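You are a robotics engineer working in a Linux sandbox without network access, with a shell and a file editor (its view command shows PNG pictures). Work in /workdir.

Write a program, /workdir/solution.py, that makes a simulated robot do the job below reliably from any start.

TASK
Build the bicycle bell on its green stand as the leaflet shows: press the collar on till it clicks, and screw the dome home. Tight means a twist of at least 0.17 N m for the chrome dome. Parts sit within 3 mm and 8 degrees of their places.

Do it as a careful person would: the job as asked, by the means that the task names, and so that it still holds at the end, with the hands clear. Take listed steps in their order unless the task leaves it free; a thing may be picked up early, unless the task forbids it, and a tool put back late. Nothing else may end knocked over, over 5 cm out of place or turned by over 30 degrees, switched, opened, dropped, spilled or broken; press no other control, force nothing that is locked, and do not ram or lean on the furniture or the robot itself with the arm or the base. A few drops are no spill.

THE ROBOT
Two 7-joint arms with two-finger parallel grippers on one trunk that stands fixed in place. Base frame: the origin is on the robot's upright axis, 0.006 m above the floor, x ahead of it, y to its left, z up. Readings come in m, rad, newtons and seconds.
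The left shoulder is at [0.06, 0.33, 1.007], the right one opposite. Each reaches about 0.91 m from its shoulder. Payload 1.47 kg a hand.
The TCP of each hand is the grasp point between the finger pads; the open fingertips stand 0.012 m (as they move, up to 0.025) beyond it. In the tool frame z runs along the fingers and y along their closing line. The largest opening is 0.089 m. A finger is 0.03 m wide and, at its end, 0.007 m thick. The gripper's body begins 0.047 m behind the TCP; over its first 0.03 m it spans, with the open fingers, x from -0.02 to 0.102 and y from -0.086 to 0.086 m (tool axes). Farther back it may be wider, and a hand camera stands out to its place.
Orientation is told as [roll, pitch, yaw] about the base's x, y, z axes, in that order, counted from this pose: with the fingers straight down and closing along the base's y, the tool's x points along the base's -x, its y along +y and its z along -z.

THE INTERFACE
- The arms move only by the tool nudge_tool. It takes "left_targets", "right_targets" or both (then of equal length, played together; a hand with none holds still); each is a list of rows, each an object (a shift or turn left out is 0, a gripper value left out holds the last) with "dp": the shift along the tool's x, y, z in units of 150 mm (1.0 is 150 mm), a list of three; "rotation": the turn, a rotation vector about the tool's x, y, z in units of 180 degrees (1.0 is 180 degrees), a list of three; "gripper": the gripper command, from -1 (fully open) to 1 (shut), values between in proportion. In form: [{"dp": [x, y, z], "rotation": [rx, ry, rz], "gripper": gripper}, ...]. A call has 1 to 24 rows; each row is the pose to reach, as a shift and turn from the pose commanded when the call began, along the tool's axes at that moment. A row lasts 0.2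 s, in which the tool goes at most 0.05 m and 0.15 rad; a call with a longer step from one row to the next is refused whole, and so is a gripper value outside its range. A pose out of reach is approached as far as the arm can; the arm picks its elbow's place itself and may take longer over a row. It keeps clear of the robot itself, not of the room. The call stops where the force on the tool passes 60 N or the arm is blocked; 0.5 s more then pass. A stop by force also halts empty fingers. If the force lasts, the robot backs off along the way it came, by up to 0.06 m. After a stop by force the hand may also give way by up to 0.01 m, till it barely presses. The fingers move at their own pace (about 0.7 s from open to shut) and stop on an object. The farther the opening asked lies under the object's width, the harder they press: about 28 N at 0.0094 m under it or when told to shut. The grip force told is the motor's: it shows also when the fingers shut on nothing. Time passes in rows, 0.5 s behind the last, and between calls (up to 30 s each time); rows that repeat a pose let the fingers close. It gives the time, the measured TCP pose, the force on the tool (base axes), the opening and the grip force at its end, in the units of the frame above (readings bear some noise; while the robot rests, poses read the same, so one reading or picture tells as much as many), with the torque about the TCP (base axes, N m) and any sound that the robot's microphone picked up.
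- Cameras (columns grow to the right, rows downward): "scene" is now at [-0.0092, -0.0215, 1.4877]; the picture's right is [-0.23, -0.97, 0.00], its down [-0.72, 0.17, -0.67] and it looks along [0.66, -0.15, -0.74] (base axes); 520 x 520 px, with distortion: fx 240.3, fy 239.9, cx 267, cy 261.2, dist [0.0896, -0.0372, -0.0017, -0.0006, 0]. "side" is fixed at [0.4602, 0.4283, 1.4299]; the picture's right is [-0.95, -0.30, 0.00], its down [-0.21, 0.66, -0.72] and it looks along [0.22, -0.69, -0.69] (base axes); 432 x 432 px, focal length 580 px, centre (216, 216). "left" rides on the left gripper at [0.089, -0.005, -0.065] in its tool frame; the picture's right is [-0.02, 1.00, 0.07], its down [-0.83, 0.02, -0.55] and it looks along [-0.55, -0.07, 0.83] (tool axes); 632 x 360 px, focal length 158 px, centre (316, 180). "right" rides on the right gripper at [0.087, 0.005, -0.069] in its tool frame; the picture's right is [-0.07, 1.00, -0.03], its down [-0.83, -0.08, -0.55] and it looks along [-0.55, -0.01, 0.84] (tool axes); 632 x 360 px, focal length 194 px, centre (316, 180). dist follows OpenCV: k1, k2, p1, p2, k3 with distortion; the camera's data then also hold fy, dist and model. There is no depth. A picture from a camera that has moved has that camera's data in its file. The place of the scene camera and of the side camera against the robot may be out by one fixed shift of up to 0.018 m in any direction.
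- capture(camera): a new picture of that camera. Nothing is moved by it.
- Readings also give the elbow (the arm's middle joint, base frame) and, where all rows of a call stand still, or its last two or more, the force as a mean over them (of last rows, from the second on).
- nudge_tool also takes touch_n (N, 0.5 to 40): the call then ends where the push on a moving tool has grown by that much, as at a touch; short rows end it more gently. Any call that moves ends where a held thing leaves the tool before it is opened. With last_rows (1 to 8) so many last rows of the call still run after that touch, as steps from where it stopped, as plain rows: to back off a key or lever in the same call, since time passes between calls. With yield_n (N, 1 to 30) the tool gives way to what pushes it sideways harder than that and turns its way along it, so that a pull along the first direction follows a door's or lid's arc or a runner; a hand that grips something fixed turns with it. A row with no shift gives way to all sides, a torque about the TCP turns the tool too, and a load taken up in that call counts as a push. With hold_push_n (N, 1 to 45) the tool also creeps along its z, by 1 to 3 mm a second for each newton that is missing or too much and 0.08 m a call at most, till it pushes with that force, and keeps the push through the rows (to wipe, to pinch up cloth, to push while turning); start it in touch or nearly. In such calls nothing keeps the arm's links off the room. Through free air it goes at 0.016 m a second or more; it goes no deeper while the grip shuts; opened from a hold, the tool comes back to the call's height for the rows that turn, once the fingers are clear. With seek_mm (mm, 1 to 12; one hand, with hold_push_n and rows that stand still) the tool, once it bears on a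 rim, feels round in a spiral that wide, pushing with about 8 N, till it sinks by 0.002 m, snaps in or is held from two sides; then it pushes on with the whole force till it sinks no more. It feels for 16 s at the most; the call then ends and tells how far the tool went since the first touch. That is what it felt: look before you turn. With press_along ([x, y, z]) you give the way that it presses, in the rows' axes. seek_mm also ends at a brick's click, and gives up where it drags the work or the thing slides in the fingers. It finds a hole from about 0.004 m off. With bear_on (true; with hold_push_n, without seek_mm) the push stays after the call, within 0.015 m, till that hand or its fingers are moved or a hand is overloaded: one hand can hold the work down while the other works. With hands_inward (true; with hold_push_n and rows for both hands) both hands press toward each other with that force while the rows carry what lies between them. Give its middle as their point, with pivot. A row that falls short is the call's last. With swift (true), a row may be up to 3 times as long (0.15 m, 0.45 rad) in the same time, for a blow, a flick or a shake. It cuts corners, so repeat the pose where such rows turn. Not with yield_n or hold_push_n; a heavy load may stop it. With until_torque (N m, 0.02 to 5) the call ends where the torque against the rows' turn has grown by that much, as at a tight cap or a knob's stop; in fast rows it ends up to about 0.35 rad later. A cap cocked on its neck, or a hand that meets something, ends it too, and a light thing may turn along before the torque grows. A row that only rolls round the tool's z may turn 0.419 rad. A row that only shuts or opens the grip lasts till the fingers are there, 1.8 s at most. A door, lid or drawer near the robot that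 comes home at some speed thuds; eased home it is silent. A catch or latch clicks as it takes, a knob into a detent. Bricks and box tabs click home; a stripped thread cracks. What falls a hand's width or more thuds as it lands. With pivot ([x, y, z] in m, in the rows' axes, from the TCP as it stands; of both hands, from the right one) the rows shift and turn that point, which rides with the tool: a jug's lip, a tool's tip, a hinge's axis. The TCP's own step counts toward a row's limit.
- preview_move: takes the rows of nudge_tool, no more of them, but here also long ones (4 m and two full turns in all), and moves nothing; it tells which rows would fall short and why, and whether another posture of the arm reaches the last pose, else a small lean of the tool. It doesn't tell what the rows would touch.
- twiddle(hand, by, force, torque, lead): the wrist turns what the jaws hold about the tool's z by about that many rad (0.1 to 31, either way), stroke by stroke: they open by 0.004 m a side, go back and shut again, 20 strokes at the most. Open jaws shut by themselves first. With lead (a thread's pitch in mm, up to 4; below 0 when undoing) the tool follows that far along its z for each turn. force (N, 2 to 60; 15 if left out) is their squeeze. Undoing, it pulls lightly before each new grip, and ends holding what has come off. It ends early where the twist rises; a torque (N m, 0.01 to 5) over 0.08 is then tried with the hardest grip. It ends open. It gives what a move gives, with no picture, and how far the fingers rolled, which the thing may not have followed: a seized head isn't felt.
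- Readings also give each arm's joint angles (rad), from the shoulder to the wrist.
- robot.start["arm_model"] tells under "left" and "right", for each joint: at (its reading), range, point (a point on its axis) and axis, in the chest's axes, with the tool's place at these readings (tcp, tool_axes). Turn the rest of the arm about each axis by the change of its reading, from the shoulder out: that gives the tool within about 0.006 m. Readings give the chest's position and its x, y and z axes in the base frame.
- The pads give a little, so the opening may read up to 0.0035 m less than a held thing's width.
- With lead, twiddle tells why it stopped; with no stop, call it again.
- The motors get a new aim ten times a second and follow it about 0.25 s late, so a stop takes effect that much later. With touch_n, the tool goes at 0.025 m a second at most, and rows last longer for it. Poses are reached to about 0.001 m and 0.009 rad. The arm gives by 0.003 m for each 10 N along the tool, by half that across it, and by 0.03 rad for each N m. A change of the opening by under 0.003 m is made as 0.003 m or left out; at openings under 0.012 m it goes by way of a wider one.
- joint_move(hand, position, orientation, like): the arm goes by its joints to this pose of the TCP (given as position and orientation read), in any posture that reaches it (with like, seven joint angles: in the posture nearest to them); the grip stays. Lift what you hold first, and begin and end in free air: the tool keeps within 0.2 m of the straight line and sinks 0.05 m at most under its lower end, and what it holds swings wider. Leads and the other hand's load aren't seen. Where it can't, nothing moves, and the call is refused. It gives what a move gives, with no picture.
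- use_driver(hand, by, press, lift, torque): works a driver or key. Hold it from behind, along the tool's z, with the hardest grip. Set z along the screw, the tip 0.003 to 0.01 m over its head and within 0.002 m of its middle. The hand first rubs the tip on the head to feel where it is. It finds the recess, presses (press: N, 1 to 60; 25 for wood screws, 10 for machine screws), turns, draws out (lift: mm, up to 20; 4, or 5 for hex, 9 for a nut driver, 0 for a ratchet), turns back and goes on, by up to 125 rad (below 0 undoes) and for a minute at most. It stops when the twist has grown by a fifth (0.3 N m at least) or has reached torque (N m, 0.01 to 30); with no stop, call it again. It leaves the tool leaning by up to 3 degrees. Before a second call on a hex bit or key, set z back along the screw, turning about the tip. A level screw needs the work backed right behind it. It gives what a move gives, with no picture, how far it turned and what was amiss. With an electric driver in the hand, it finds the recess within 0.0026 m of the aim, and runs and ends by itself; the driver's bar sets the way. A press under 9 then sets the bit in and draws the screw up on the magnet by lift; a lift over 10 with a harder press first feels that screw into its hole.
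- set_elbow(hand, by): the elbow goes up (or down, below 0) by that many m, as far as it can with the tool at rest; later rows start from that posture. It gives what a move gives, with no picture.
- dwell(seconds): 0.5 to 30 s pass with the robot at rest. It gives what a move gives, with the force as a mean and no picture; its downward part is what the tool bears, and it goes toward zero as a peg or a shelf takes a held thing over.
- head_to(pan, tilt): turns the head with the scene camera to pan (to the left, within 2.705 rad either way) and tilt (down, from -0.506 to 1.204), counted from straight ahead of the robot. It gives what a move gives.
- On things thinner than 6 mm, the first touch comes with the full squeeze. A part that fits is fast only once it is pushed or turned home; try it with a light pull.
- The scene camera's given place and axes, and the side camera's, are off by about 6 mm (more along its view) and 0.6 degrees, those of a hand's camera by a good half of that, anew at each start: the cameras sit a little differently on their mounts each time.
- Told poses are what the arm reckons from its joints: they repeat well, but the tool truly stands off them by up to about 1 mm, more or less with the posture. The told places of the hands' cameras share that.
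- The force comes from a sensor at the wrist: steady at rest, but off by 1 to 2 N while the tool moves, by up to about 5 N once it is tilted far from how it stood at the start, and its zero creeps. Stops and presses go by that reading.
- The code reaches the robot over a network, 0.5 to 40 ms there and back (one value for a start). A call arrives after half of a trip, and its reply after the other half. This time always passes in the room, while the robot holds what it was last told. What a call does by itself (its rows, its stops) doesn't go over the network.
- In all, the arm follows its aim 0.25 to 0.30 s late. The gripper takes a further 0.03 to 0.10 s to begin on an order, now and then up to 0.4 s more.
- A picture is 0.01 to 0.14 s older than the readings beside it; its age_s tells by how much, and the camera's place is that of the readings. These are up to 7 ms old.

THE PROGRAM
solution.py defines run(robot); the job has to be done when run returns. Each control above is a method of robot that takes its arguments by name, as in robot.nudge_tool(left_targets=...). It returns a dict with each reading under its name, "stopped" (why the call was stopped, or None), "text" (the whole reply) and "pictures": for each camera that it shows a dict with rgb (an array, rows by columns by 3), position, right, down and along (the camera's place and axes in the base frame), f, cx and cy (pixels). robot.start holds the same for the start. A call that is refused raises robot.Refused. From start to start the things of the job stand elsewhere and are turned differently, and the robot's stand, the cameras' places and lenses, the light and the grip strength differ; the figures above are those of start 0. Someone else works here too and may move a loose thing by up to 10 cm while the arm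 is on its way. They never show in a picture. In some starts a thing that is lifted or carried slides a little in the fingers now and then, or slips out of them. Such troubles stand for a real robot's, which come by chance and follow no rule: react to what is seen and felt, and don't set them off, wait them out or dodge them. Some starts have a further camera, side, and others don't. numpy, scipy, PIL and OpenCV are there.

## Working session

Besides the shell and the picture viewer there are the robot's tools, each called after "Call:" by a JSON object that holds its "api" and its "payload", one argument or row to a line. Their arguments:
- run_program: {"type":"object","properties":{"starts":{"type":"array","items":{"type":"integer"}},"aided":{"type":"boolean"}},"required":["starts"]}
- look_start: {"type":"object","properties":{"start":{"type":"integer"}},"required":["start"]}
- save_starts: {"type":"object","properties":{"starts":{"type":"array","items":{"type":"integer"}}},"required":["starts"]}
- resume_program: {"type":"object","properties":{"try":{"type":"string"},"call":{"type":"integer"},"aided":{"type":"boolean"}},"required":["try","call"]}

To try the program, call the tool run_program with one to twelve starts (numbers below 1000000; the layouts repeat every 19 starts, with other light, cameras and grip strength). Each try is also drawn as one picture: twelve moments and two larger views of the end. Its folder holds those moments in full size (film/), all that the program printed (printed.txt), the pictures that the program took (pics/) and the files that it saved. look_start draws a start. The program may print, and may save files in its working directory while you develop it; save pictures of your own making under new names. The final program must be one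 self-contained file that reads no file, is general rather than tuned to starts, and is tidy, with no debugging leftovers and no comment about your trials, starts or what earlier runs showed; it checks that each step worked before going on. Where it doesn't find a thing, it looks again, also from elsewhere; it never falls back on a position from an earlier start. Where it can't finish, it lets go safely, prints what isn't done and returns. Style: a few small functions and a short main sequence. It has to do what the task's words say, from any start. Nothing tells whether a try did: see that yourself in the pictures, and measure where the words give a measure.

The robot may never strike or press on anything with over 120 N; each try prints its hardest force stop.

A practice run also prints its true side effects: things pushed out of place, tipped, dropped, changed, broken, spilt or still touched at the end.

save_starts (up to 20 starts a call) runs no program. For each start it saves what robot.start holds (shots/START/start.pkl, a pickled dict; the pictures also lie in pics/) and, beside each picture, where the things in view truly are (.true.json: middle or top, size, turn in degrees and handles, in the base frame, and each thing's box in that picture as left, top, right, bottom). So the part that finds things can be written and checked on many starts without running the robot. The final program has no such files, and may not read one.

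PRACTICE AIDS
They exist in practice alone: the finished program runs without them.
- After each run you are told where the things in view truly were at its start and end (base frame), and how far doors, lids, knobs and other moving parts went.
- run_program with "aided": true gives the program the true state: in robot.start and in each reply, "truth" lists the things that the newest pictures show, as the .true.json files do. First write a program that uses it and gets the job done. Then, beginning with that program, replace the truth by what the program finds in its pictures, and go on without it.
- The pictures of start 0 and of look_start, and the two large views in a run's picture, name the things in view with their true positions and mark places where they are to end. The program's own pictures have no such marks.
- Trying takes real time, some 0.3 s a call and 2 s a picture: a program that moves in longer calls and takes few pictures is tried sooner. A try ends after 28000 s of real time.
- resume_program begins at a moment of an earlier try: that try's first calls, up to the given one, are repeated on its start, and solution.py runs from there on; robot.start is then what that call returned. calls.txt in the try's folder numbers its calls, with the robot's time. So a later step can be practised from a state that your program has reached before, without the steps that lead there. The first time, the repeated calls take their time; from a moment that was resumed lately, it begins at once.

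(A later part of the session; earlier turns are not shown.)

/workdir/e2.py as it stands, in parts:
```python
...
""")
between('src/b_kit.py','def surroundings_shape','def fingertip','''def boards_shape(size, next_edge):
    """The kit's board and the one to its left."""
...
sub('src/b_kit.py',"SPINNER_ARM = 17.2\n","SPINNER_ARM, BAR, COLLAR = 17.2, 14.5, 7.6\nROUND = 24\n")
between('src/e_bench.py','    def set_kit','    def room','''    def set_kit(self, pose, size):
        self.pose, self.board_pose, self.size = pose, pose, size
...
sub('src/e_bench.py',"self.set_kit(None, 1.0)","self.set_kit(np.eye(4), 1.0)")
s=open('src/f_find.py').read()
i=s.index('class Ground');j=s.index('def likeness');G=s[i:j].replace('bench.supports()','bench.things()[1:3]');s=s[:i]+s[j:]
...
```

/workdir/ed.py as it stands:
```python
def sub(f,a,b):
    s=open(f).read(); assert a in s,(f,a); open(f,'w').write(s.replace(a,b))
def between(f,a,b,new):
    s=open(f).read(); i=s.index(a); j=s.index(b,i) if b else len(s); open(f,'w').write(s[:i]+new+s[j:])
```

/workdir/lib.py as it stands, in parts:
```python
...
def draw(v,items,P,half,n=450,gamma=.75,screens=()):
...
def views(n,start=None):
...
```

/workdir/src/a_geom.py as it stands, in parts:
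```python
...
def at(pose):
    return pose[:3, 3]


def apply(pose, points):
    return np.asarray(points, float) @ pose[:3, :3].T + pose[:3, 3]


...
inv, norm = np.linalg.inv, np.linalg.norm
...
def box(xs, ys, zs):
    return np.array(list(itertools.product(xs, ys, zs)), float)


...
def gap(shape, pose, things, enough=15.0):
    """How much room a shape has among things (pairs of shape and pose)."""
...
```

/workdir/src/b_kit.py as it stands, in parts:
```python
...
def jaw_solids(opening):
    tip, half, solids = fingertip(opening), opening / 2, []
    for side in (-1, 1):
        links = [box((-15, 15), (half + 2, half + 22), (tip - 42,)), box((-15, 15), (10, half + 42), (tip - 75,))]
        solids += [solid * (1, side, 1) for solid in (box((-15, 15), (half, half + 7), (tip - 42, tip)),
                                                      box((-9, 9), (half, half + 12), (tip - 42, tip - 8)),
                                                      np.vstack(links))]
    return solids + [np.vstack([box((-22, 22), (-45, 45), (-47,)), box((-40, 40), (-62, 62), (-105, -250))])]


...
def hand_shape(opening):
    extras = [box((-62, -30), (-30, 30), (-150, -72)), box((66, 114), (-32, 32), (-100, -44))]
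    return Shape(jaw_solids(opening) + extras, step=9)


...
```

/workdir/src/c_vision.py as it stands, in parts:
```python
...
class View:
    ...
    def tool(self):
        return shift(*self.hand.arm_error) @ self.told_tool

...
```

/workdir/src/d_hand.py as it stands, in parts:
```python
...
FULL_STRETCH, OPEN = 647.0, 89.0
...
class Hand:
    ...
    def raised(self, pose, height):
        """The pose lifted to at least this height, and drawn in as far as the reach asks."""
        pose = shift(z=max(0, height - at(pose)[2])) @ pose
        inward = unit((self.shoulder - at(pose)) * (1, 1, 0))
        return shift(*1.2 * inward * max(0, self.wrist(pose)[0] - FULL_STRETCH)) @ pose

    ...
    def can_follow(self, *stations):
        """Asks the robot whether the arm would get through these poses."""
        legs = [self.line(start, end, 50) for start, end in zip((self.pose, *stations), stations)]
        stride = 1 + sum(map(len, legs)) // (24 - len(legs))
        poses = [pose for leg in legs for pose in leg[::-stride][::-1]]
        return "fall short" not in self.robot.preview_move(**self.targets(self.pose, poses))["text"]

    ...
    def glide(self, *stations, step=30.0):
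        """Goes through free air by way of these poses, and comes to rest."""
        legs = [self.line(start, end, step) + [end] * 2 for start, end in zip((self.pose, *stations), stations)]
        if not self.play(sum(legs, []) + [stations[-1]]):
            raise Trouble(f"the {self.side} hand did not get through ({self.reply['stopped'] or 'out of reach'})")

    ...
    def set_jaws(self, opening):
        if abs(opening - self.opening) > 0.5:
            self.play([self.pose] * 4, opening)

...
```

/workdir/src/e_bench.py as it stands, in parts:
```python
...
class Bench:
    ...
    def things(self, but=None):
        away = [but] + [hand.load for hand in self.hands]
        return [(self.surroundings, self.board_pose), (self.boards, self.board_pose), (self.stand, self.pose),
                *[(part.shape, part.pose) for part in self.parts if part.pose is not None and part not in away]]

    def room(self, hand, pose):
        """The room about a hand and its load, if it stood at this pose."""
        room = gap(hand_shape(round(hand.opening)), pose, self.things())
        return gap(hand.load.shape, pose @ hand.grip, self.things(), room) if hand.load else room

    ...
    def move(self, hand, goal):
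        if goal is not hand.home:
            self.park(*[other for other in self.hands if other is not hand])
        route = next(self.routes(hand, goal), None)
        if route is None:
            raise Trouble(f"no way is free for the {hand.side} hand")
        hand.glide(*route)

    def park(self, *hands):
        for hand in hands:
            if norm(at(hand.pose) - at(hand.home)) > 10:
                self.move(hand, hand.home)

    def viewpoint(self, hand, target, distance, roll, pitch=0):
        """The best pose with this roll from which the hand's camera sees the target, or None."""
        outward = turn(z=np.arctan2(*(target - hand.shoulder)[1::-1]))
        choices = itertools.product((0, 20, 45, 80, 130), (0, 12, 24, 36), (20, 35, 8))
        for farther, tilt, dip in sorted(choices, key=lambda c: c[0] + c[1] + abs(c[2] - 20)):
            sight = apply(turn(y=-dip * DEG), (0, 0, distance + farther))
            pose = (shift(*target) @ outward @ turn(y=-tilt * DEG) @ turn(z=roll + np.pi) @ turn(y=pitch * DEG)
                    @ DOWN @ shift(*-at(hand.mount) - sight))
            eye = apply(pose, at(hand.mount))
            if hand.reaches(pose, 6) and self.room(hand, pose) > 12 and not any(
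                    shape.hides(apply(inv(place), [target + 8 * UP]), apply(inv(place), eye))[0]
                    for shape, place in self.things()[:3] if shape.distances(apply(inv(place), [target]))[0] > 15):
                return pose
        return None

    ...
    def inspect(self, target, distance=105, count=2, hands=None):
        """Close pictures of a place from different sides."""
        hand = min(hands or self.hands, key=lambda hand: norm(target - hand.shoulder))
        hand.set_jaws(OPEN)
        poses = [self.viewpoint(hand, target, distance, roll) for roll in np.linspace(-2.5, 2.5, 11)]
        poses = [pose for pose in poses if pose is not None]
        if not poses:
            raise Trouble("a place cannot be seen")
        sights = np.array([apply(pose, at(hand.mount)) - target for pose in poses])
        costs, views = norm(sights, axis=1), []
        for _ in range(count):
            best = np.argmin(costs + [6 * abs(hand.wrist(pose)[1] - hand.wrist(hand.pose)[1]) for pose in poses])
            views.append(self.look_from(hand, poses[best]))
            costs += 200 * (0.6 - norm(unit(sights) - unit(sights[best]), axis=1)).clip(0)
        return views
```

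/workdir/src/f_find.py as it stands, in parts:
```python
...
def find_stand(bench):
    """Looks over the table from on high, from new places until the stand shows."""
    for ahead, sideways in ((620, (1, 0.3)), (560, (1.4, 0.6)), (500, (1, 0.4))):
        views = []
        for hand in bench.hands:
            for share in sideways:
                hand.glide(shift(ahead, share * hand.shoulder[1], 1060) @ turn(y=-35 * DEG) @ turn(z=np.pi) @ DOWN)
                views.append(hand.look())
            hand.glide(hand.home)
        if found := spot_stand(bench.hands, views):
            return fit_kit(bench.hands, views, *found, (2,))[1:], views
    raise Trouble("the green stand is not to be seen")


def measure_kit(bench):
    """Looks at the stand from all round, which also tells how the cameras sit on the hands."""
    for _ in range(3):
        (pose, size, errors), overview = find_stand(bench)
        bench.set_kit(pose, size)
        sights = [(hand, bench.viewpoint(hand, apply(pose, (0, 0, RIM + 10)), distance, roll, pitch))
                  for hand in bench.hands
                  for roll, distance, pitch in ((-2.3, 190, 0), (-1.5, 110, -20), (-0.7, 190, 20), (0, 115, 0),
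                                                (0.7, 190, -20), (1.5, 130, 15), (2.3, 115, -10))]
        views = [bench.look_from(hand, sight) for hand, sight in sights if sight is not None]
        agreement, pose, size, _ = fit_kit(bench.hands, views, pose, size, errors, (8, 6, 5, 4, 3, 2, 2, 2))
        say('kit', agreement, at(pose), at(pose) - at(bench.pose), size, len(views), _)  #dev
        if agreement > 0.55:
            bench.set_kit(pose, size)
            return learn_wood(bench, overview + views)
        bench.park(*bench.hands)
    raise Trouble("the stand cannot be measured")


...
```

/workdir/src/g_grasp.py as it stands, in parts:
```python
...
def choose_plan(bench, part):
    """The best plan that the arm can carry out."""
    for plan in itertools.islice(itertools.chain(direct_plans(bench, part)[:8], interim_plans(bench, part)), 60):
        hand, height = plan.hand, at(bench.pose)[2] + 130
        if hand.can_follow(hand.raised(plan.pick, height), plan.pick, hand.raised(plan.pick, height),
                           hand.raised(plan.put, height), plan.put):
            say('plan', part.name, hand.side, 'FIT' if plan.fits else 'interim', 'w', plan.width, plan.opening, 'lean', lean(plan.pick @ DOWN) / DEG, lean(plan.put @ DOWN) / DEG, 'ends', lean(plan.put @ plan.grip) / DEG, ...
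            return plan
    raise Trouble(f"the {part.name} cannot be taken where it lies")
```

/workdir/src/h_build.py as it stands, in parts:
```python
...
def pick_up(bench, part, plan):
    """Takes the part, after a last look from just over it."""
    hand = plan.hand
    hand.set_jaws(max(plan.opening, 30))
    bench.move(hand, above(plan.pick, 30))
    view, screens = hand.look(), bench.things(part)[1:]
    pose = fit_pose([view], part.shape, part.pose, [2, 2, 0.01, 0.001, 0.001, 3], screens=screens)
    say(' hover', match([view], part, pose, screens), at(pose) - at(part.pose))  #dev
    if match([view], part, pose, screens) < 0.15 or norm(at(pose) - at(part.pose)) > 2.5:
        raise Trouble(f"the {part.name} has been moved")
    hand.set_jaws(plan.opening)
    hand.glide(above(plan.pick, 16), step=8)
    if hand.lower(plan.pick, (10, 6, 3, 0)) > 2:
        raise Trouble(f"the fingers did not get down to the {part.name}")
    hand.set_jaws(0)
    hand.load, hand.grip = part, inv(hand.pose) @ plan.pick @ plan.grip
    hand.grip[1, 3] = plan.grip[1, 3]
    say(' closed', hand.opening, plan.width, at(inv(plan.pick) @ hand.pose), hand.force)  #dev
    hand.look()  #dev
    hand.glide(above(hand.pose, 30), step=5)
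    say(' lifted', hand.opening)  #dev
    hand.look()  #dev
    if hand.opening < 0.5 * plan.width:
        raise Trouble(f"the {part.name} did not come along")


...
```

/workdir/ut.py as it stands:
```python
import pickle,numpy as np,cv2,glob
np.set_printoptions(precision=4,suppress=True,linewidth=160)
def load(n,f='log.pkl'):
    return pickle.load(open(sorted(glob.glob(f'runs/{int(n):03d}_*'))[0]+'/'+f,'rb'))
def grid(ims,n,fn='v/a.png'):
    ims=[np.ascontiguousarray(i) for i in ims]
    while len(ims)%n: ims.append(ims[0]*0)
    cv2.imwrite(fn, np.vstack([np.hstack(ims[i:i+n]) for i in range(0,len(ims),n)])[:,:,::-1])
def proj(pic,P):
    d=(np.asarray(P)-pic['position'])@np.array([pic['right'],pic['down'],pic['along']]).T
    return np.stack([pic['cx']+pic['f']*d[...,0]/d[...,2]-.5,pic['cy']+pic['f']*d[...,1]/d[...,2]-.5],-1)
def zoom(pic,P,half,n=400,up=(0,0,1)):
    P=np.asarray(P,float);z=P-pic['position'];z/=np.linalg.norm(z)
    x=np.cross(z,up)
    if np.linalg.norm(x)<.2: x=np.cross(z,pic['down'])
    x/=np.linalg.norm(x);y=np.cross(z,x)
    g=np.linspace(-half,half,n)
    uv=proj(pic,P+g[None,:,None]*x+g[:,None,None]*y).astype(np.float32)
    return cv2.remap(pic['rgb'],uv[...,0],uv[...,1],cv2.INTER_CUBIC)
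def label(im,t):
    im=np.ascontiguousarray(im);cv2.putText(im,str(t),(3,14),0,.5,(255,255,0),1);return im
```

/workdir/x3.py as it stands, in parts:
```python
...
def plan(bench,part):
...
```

```bash
cd /workdir && cut -c1-260 runs/018_start13/full.txt | head -22; echo; grep -v preview_move runs/018_start1/full.txt | cut -c1-260 | head -50;  grep -c preview_move runs/018_start1/full.txt
```

```text
#60 kit 0.73 [ 640.65 -206.28  758.65] [-0.9   0.   -0.44] 0.98 14 [-1.09 -1.01 -9.96 -0.01  0.57 -0.31 -0.21  0.26  0.32 -0.24  1.57 -6.17  0.11 -0.18 -0.19  0.21 -0.26 -0.34]
#78 edge -288.0
#78 survey dome [0.39 0.09 0.07 0.04] [127.6  49.3  -0. ] lean 0 | true d [ 0.2 -0.9  0.3] tilt 0
#78 survey lever [0.6] [-209.1  -76.2   -0.1] lean 0 | true d [ 1.7 -1.8  0.1] tilt 0
#78 survey spinner [0.73] [-94.9 -94.9  -0.1] lean 0 | true d [-0.4 -0.5  0.1] tilt 0
#78 survey cog [0.51] [-84.7 -40.2   4.9] lean 0 | true d [0.1 0.3 0.4] tilt 0
#78 survey collar [0.59] [85.  30.   5.7] lean 0 | true d [ 0.7 -0.4 -0.1] tilt 0
#78 survey spring [0.58] [-85.  35.  -0.] lean 0 | true d [ 0.3 -0.1  6.4] tilt 0
#78 survey ring [0.58] [ 84.5 -44.9   8.1] lean 0 | true d [ 0.  -0.7  0.3] tilt 0
#78 survey ring [0.54] [134.7 -44.9   8. ] lean 0 | true d [-0.1 -0.5  0.3] tilt 0
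#88 locate lever 0.76 [-209.3  -76.4    0. ] lean 0 | true d [ 1.8 -2.   0. ] tilt 0
   #89 preview_move  {'right hand would fall short': 'row 4, 5, 6, 7, 8 (row 4: the arm would meet the other arm; short by 0.027 m and 0.035 rad; another posture of the arm reaches the last pose)'}
   #90 preview_move  {'right hand would fall short': 'row 4, 5, 6, 7, 8, 9 (row 4: the arm would meet the other arm; short by 0.032 m and 0.035 rad; another posture of the arm reaches the last pose)'}
   #91 preview_move  {'right hand would fall short': 'row 10, 11, 12 (row 10: the arm would meet the other arm; short by 0.023 m and 0.157 rad; another posture of the arm reaches the last pose)'}
   #92 preview_move  {'right hand would fall short': 'row 10, 11, 12, 13, 14, 15 (row 10: the arm would meet the other arm; short by 0.023 m and 0.157 rad; another posture of the arm reaches the last pose)'}
   #93 preview_move  {'right hand would fall short': 'row 10, 11, 12, 13, 14 (row 10: the arm would meet the other arm; short by 0.023 m and 0.157 rad; another posture of the arm reaches the last pose)'}
   #94 preview_move  {'right hand would fall short': 'row 10, 11, 12 (row 10: the arm would meet the other arm; short by 0.018 m and 0.122 rad; another posture of the arm reaches the last pose)'}
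   #95 preview_move  {'right hand would fall short': 'row 10, 11, 12 (row 10: the arm would meet the other arm; short by 0.018 m and 0.122 rad; another posture of the arm reaches the last pose)'}
   #96 preview_move  {'right hand would fall short': 'row 10, 11, 12, 13, 14, 15, 16 (row 10: the arm would meet the other arm; short by 0.018 m and 0.122 rad; another posture of the arm reaches the last pose)'}
   #97 preview_move  {'right hand would fall short': 'row 10, 11, 12 (row 10: the arm would meet the other arm; short by 0.013 m and 0.087 rad; another posture of the arm reaches the last pose)'}
   #98 preview_move  {'right hand would fall short': 'row 10, 11, 12, 13, 14 (row 10: the arm would meet the other arm; short by 0.013 m and 0.087 rad; another posture of the arm reaches the last pose)'}
   #99 preview_move  {'right hand would fall short': 'row 10, 11, 12, 13 (row 10: the arm would meet the other arm; short by 0.013 m and 0.087 rad; another posture of the arm reaches the last pose)'}

#60 kit 0.71 [698.67 -24.05 753.46] [-0.59  0.27 -0.09] 0.97 14 [ 0.23 -0.88 -3.16  0.21 -0.17  0.12 -0.53 -0.01  0.32 -2.46  4.27  0.54  0.2   0.25 -0.    0.54  0.01 -0.35]
#80 edge -282.0
#80 survey dome [0.46] [258.4  -8.  -11.9] lean 0 | true d [-1.6 -0.4  0.5] tilt 0
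#80 survey lever [0.57] [-55.1 -97.5   3.5] lean 89 | true d [-2.2  1.1 -0.6] tilt 90
#80 survey spinner [0.7] [  33.8 -117.7  -11.9] lean 0 | true d [-0.3 -0.6  0.2] tilt 0
#80 survey cog [0.57] [-84.1 -39.6   4.8] lean 0 | true d [ 0.3 -1.1  0.8] tilt 0
#80 survey collar [0.55] [105.5  31.9  -0. ] lean 0 | true d [-0.7 -0.9  0.9] tilt 0
#80 survey spring [0.6] [-79.3  49.4  -0. ] lean 0 | true d [-0.3 -0.4  0.6] tilt 0
#80 survey ring [0.57] [ 83.  -44.9   8. ] lean 0 | true d [-0.3 -1.6  0.6] tilt 0
#80 survey ring [0.51] [132.7 -44.6   8. ] lean 0 | true d [-0.9 -0.9  0.6] tilt 0
#91 locate lever 0.63 [-55.3 -97.5   4.1] lean 90 | true d [-2.3  0.9 -1. ] tilt 90
#92 plan lever left interim w 2.09 7.09 lean 27.0 62.76 ends 0.0 at [171.04  14.45   0.  ] yaw 90.0 grip [-12.7   30.8   31.98] room 1.14
#96  hover 0.61 [ 0.43  0.26 -0.  ]
#103  closed 4.0 2.09 [-1.99  0.12 -1.14] [-2.7 -0.2  3.3]
#106  lifted 2.4
#115  set down 1.24 [ 0.2 -0.8  1.9]
#130 locate lever 0.14 none
#151 edge -282.0
#151 survey lever [0.31 0.23 0.04] [75.7 -7.6 -0. ] lean 0 | true d [  1.4 -19.6   1.4] tilt 0
#162 locate lever 0.73 [97.4 -4.5 -0. ] lean 0 | true d [0.2 2.2 1.4] tilt 0
#163 plan lever right FIT w 2.09 7.09 lean 0.0 0.0 ends 0.0 at [ -1.94 -17.73  61.4 ] yaw 125.8 grip [ 0.   30.8  31.34] room 1.62
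#168  hover 0.61 [-0.14 -0.54  0.  ]
   #174 nudge_tool stopped in row 5 (right hand): the force on the tool changed by as much as was asked; the  {}
TROUBLE the fingers did not get down to the lever
#186 locate lever 0.77 [81.7 -4.5 -0. ] lean 0 | true d [0.4 2.5 1.4] tilt 0
#187 plan lever right interim w 7.09 21.09 lean 0.0 0.0 ends 0.0 at [163.74  20.29   0.  ] yaw 105.0 grip [ 0.   0.  26.3] room 2.08
#191  hover 0.67 [ 0.09 -0.07  0.  ]
#198  closed 7.9 7.09 [-0.68 -0.56 -0.63] [ 0.2 -0.6  2.4]
#201  lifted 7.9
#209  set down 0.79 [0.9 1.  1.5]
#224 locate lever 0.71 [160.3  19.5  -0.1] lean 0 | true d [-3.6 -0.   1.4] tilt 0
#227 plan lever right interim w 7.09 21.09 lean 0.0 0.0 ends 0.0 at [163.74  20.29   0.  ] yaw 105.0 grip [ 0.   0.  26.3] room 2.03
#231  hover 0.65 [ 0.15 -0.5   0.  ]
#238  closed 7.7 7.09 [ 0.29 -0.23 -0.88] [0.6 0.1 2.3]
#241  lifted 7.7
#249  set down 1.09 [ 0.7 -0.1  2.1]
#264 locate lever 0.72 [162.5  20.2  -0.1] lean 0 | true d [-3.1  0.1  1.4] tilt 0
#267 plan lever right interim w 7.09 21.09 lean 0.0 0.0 ends 0.0 at [163.74  20.29   0.  ] yaw 105.0 grip [-0.   0.  26.3] room 2.04
#271  hover 0.66 [ 0.67 -0.21 -0.  ]
#278  closed 7.7 7.09 [-0.69 -0.44 -0.97] [-0.1  2.3  2.4]
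#281  lifted 7.7
#289  set down 0.79 [0.8 1.2 1.8]
NOT DONE lever
4
```

```bash
cd /workdir && cat > show.py <<'E'
# show.py RUN START from to [part] [half] : logged views with beliefs
from lib import *
import sys
a=sys.argv;b,V=views(a[1],a[2]);W=[v for v in V if int(a[3])<=v.r['call']<=int(a[4])]
ims=[]
for v in W:
    if len(a)>5:
        i=int(a[5]);p=b.parts[i];T=v.tool@v.r['grip'] if v.r['load']==i else v.r['parts'][i]
        if T is None: continue
        ims.append(label(draw(v,[(p.shape,T)] if len(a)<8 else [],apply(T,p.shape.middle),float(a[6]) if len(a)>6 else 35,360),f"{v.r['call']} {v.tag.split('/')[-1]}"))
    else: ims.append(label(cv2.resize(v.rgb,None,fx=.8,fy=.8,interpolation=cv2.INTER_AREA),f"{v.r['call']} {v.hand.side} {v.tag.split('/')[-1]}"))
grid(ims,min(len(ims),4 if len(a)>5 else 3))
E
cat > tr.py <<'E'
# tr.py RUN START [names]: changes of truth over the logged views
import pickle,glob,sys,numpy as np
L=pickle.load(open(glob.glob(f'/workdir/runs/{int(sys.argv[1]):03d}_start{sys.argv[2]}')[0]+'/log.pkl','rb'));last={}
for v in L['views']:
    for t in v['truth'] or []:
        n=t['name']
        if n=='striker ring' or len(sys.argv)>3 and not any(w in n for w in sys.argv[3:]): continue
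        c=np.array([*t['centre'],t['yaw']/3000,t['tilt']/3000])*1000
        if n in last and abs(c-last[n]).max()>2.5: print(v['call'],n,c[:3].round(),t['yaw'],t['tilt'],'moved',(c-last[n])[:3].round(),'held' if v['load'] is not None else '')
        if n not in last or abs(c-last[n]).max()>2.5: last[n]=c
E
python3 tr.py 18 1 | head -30; python3 show.py 18 1 96 186; sed -n '112,122p;163,176p' runs/018_start1/calls.txt | cut -c1-200
```

```text
108 thumb lever [602.  49. 779.] -28.0 91 moved [ 0.  0. 24.] held
112 thumb lever [ 706. -187.  778.] -129.0 2 moved [ 104. -236.   -1.] held
118 thumb lever [ 706. -187.  764.] -129.0 0 moved [  0.   0. -14.] 
124 thumb lever [ 689. -113.  765.] -124.0 0 moved [-17.  74.   1.] 
179 thumb lever [690. -97. 765.] -124.0 0 moved [ 1. 16.  0.] 
179 lever spring [753.  68. 758.] 93.0 0 moved [ 1. 16.  0.] 
179 cog [665.  78. 764.] 42.0 0 moved [ 1. 17.  0.] 
179 collar [ 725. -116.  758.] 100.0 0 moved [ 1. 16.  0.] 
179 bicycle bell board [695.  -8. 754.] -93.0 0 moved [ 1. 16.  0.] 
179 bell base [698.   0. 798.] -94.0 0 moved [ 1. 24.  0.] 
203 thumb lever [692. -98. 794.] -128.0 5 moved [ 2. -1. 29.] held
206 thumb lever [ 701. -188.  779.] -28.0 5 moved [  9. -90. -15.] held
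212 thumb lever [ 702. -186.  765.] -27.0 1 moved [  1.   2. -14.] 
243 thumb lever [ 700. -185.  794.] -32.0 2 moved [-2.  1. 29.] held
246 thumb lever [ 701. -189.  779.] -30.0 3 moved [  1.  -4. -15.] held
252 thumb lever [ 701. -188.  765.] -29.0 0 moved [  0.   1. -14.] 
283 thumb lever [ 701. -187.  794.] -33.0 4 moved [ 0.  1. 29.] held
286 thumb lever [ 703. -189.  780.] -29.0 4 moved [  2.  -2. -14.] held
292 thumb lever [ 702. -187.  765.] -28.0 0 moved [ -1.   2. -15.] 
112 217.6 s capture
113 220.6 s nudge_tool
114 222.4 s nudge_tool
115 223.9 s nudge_tool
116 225.5 s nudge_tool
117 226.5 s dwell
118 226.5 s capture
119 228.7 s nudge_tool
120 234.2 s nudge_tool
121 236.0 s nudge_tool
122 239.6 s nudge_tool
163 326.2 s preview_move
164 328.0 s nudge_tool
165 333.5 s nudge_tool
166 335.1 s nudge_tool
167 336.1 s dwell
168 336.1 s capture
169 338.0 s nudge_tool
170 339.5 s nudge_tool
171 341.9 s nudge_tool
172 343.9 s nudge_tool
173 345.6 s nudge_tool
174 347.1 s nudge_tool
175 349.2 s nudge_tool
176 351.2 s nudge_tool
```

View /workdir/v/a.png

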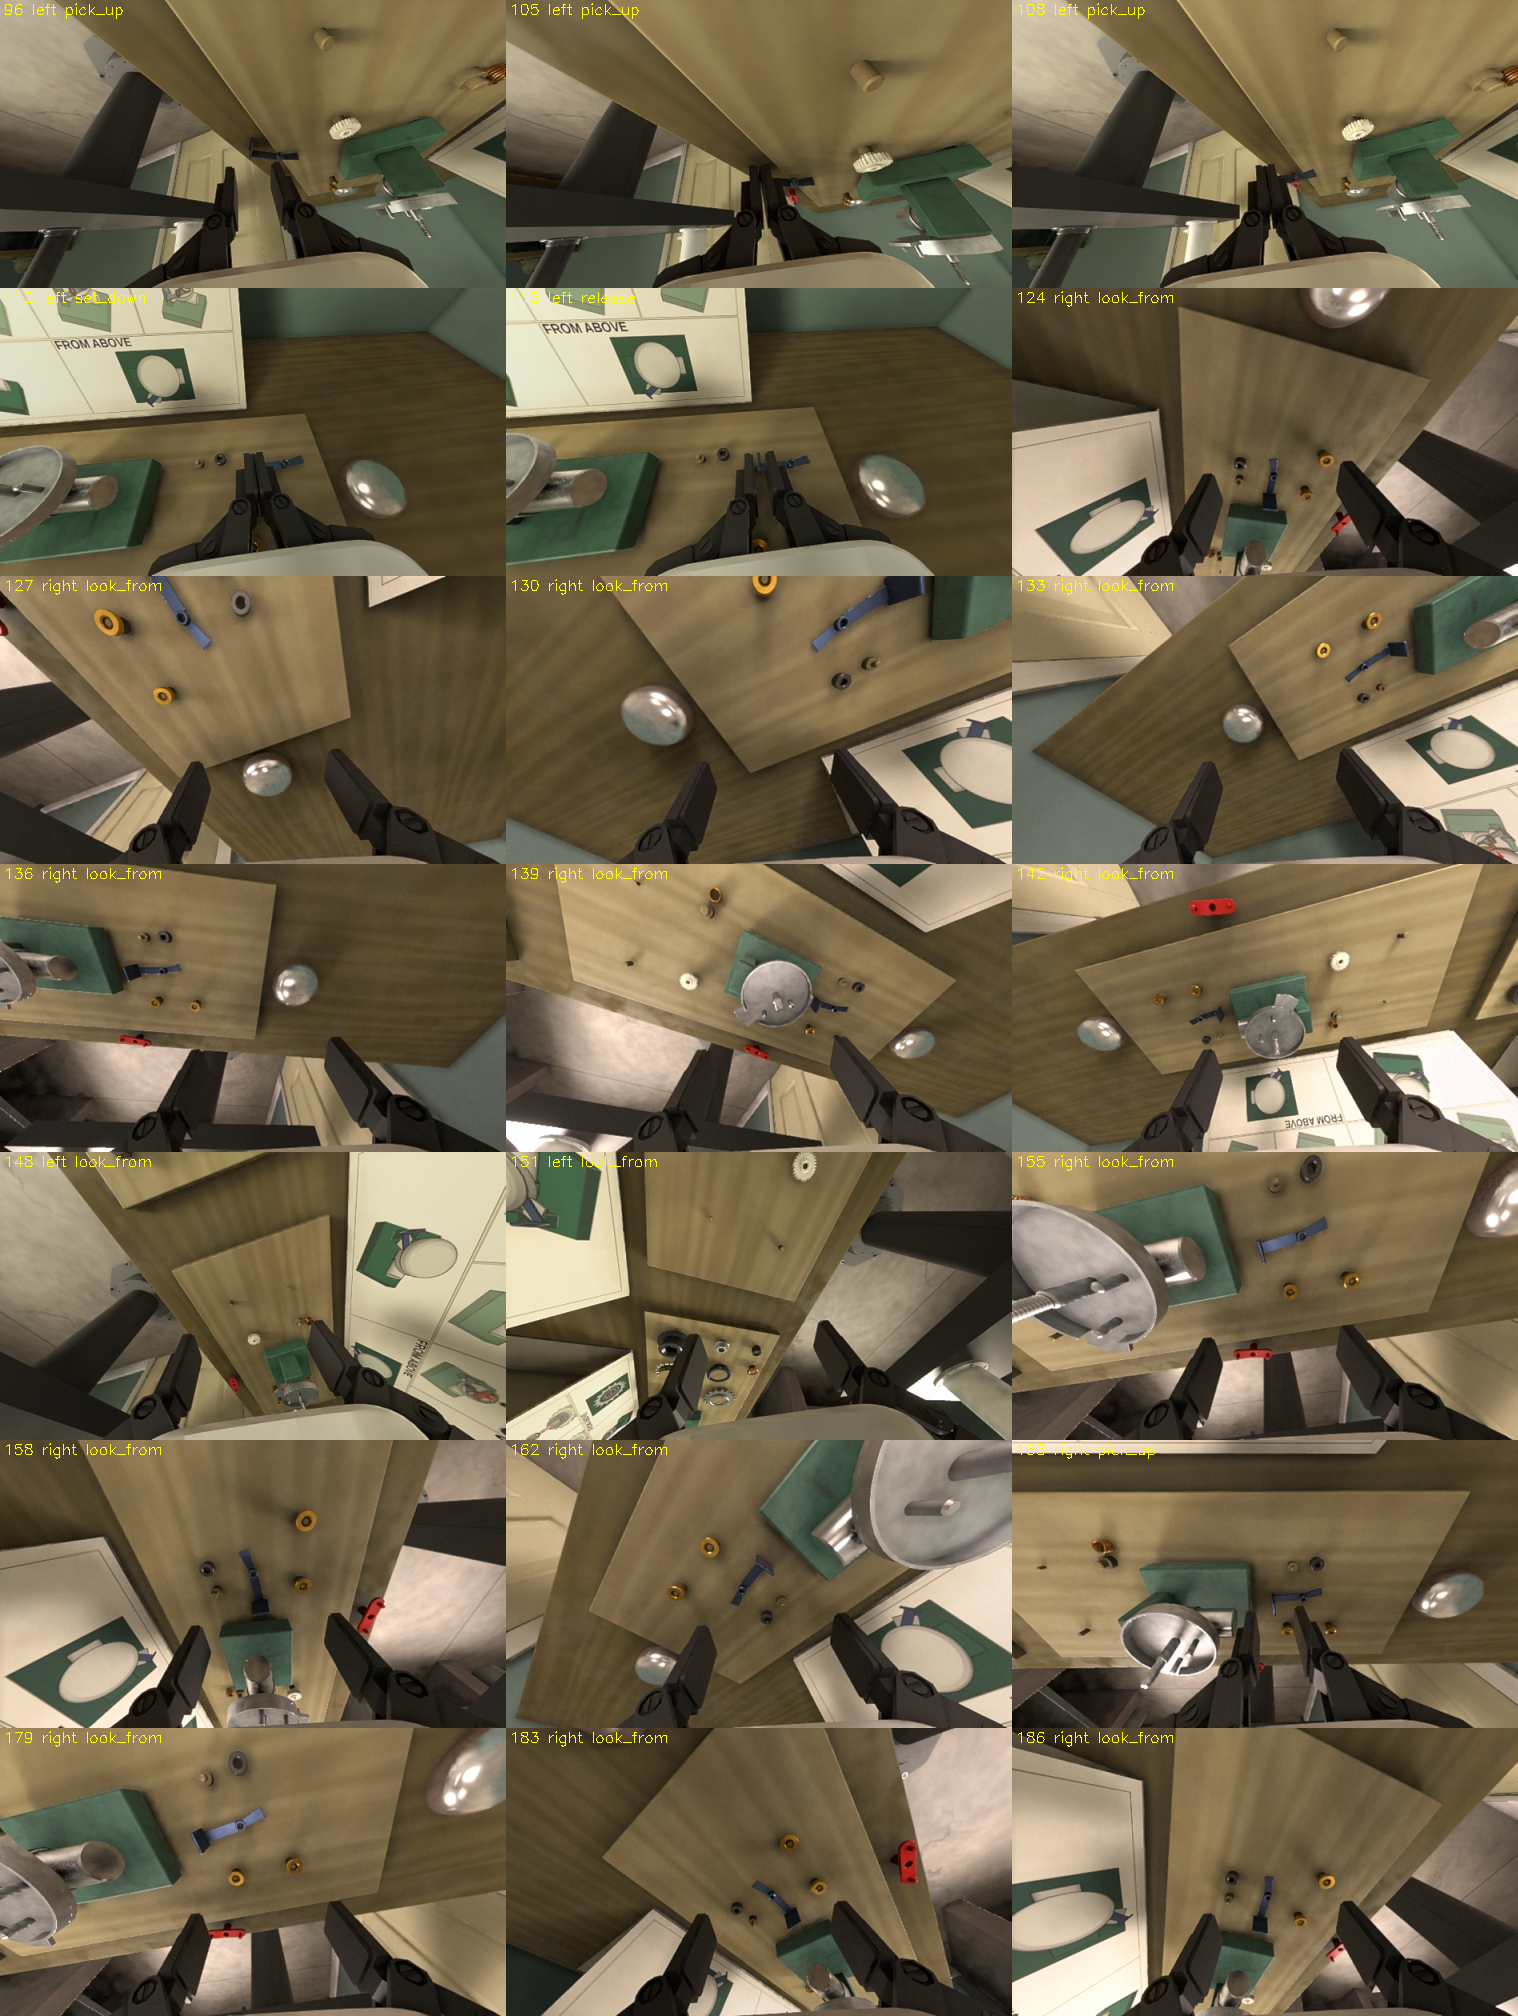

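```bash
cd /workdir && grep preview runs/018_start1/full.txt | cut -c1-250; python3 - <<'E'
from ed import *
sub('src/e_bench.py','''    def viewpoint(''','''    def set_jaws(self, hand, opening):
        """Sets empty jaws, after rising as far as they need for room."""
        sweep = [hand_shape(width) for width in range(round(opening), round(hand.opening) + 1, -10)]
        for height in range(0, 150, 15):
            pose = hand.raised(hand.pose, at(hand.pose)[2] + height)
            if all(gap(shape, pose, self.things()) > 8 for shape in sweep):
                break
        if height:
            hand.glide(pose)
        hand.set_jaws(opening)

    def viewpoint(''')
sub('src/e_bench.py',"        hand.set_jaws(OPEN)\n","        self.set_jaws(hand, OPEN)\n")
sub('src/e_bench.py',"            self.park(*[other for other in self.hands if other is not hand])","            self.park(but=hand)")
sub('src/e_bench.py',"""    def park(self, *hands):
        for hand in hands:
            if norm(""","""    def park(self, but=None):
        for hand in self.hands:
            if hand is not but and norm(""")
sub('src/f_find.py',"bench.park(*bench.hands)","bench.park()")
sub('src/h_build.py',"bench.park(*bench.hands)","bench.park()")
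sub('src/h_build.py',"    hand.set_jaws(max(plan.opening, 30))\n","    bench.set_jaws(hand, plan.opening)\n")
sub('src/h_build.py',"    hand.set_jaws(plan.opening)\n    hand.glide","    hand.glide")
sub('src/g_grasp.py',"        if hand.can_follow(","        bench.park(but=hand)\n        if hand.can_follow(")
sub('src/b_kit.py',"box((-15, 15), (half + 2, half + 22), (tip - 42,)), box((-15, 15), (10, half + 42), (tip - 75,))","box((-16, 16), (half + 2, half + 25), (tip - 42,)), box((-18, 18), (10, half + 48), (tip - 75,))")
E
./mk.sh
```

```text
   #225 preview_move  {'right hand would fall short': 'row 9, 10, 11, 12 (row 9: joint 7 at its end (1 is at the shoulder); short by 0.002 m and 1.134 rad; another posture of the arm reaches the last pose)'}
   #226 preview_move  {'right hand would fall short': 'row 9, 10, 11, 12 (row 9: joint 7 at its end (1 is at the shoulder); short by 0.002 m and 1.134 rad; another posture of the arm reaches the last pose)'}
   #265 preview_move  {'right hand would fall short': 'row 9, 10, 11, 12 (row 9: joint 7 at its end (1 is at the shoulder); short by 0.003 m and 1.169 rad; another posture of the arm reaches the last pose)'}
   #266 preview_move  {'right hand would fall short': 'row 9, 10, 11, 12 (row 9: joint 7 at its end (1 is at the shoulder); short by 0.003 m and 1.152 rad; another posture of the arm reaches the last pose)'}
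```

Call:
{"api": "run_program", "payload": {
  "starts": [13,3],
  "aided": true
}}

```text
start 13: the program ran to its end; ended at 1364 s after 783 calls; force stops 0; side effects: none; picture: runs/019_start13/film.png
truly, at the start (base frame, m): thumb lever middle [0.614, 0.009, 0.769], turned 115.0 degrees; lever spring middle [0.692, -0.13, 0.769], turned -101.0 degrees; cog middle [0.618, -0.115, 0.769], turned -155.0 degrees; spinner middle [0.566, -0.095, 0.769], turned 177.0 degrees; striker ring middle [0.58, -0.281, 0.769], turned -115.0 degrees; striker ring middle [0.57, -0.33, 0.769], turned -93.0 degrees; collar middle [0.654, -0.296, 0.768], turned -101.0 degrees; chrome dome middle [0.664, -0.342, 0.77], turned 81.0 degrees; black lock nut middle [0.615, 0.123, 0.766], turned -97.0 degrees; lock washer middle [0.613, 0.177, 0.767], turned -97.0 degrees; bell base middle [0.639, -0.206, 0.803], turned -101.0 degrees; hub cone middle [0.673, 0.116, 0.768], turned -97.0 degrees
truly, at the end (base frame, m): thumb lever middle [0.62, -0.192, 0.831], turned -106.0 degrees; lever spring middle [0.622, -0.2, 0.827], turned -111.0 degrees; cog middle [0.636, -0.22, 0.826], turned -164.0 degrees; spinner middle [0.64, -0.207, 0.831], turned 75.0 degrees; striker ring middle [0.644, -0.191, 0.837], turned -43.0 degrees; striker ring middle [0.636, -0.222, 0.837], turned -126.0 degrees; collar middle [0.64, -0.207, 0.839], turned -121.0 degrees; chrome dome middle [0.64, -0.207, 0.839], turned -87.0 degrees; bell base middle [0.638, -0.207, 0.803], turned -105.0 degrees; hub sprocket middle [0.667, 0.277, 0.767], turned -97.0 degrees; lock washer middle [0.613, 0.177, 0.767], turned -97.0 degrees; planet gear middle [0.66, 0.463, 0.766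], turned -97.0 degrees; bicycle bell board middle [0.636, -0.206, 0.759], turned -101.0 degrees; snap ring middle [0.672, 0.188, 0.767], turned -97.0 degrees; axle stand middle [0.745, 0.376, 0.818], turned -97.0 degrees; hub gear board middle [0.717, 0.376, 0.759], turned -97.0 degrees
TROUBLE the spinner has been moved
#268 plan spinner right interim w 2.85 16.85 lean 9.0 18.0 ends 90.0 at [197.01 -10.04   6.18] yaw 89.98 grip [22.4  12.78 22.16] room 2.09
#313 plan spinner right interim w 45.62 59.62 lean 0.09 36.0 ends 86.13 at [186.68 -20.34   5.15] yaw 89.98 grip [-19.82   0.    13.64] room 3.81
#352 plan spinner right interim w 45.62 59.62 lean 9.0 79.84 ends 0.0 at [ -9.96 -82.73  -0.  ] yaw 59.98 grip [-15.58   0.    22.69] room 1.25
#625 plan dome right interim w 58.0 63.0 lean 9.08 0.2 ends 0.0 at [147.3   14.32  -0.01] yaw 105.04 grip [-0.02  0.   24.63] room 1.25

start 3: the program ran to its end; ended at 1029 s after 837 calls; force stops 0; side effects: none; picture: runs/019_start3/film.png
truly, at the start (base frame, m): thumb lever middle [0.7, 0.335, 0.759], turned -153.0 degrees; lever spring middle [0.693, 0.216, 0.759], turned -78.0 degrees; cog middle [0.619, 0.201, 0.759], turned -157.0 degrees; spinner middle [0.557, 0.145, 0.743], turned 101.0 degrees; striker ring middle [0.649, 0.032, 0.759], turned -93.0 degrees; striker ring middle [0.659, -0.017, 0.759], turned -60.0 degrees; collar middle [0.723, 0.047, 0.759], turned -78.0 degrees; chrome dome middle [0.625, -0.098, 0.757], turned -120.0 degrees; black lock nut middle [0.538, 0.416, 0.757], turned -78.0 degrees; lock washer middle [0.518, 0.467, 0.758], turned -78.0 degrees; hub cone middle [0.596, 0.428, 0.758], turned -78.0 degrees; bell base middle [0.674, 0.125, 0.794], turned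 -78.0 degrees; bicycle bell board middle [0.671, 0.124, 0.749], turned -78.0 degrees; snap ring middle [0.572, 0.497, 0.758], turned -78.0 degrees
truly, at the end (base frame, m): thumb lever middle [0.652, 0.13, 0.822], turned -78.0 degrees; lever spring middle [0.658, 0.123, 0.817], turned -79.0 degrees; cog middle [0.678, 0.111, 0.816], turned 9.0 degrees; spinner middle [0.628, 0.308, 0.755], turned 132.0 degrees; striker ring middle [0.649, 0.032, 0.759], turned -93.0 degrees; striker ring middle [0.659, -0.017, 0.759], turned -60.0 degrees; collar middle [0.723, 0.047, 0.759], turned -78.0 degrees; chrome dome middle [0.625, -0.098, 0.757], turned -120.0 degrees; black lock nut middle [0.538, 0.416, 0.757], turned -78.0 degrees; hub cone middle [0.596, 0.428, 0.758], turned -78.0 degrees; snap ring middle [0.572, 0.497, 0.758], turned -78.0 degrees; driver middle [0.663, 0.451, 0.759], turned -78.0 degrees; ball cage middle [0.649, 0.53, 0.759], turned -78.0 degrees; bell base middle [0.674, 0.125, 0.794], turned -78.0 degrees; hub sprocket middle [0.537, 0.58, 0.757], turned -78.0 degrees; bicycle bell board middle [0.671, 0.124, 0.749], turned -78.0 degrees
 -10.05    0.  ] yaw 90.0 grip [-3.47 31.46 38.  ] room 4
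#273 plan cog left interim w 17.87 31.87 lean 0.0 0.0 ends 0.0 at [-188.6   -10.37   -0.  ] yaw 75.07 grip [ 0.    0.   30.64] room 4
TROUBLE no way is free for the left hand
TROUBLE the spinner cannot be taken where it lies
TROUBLE the spinner cannot be taken where it lies
TROUBLE the spinner cannot be taken where it lies
#738 plan spinner right interim w 46.06 60.06 lean 54.01 57.0 ends 84.41 at [-183.42  -19.56    4.84] yaw 120.07 grip [-20.05  -0.    10.3 ] room 1.35
TROUBLE the spinner cannot be taken where it lies
NOT DONE spinner
```

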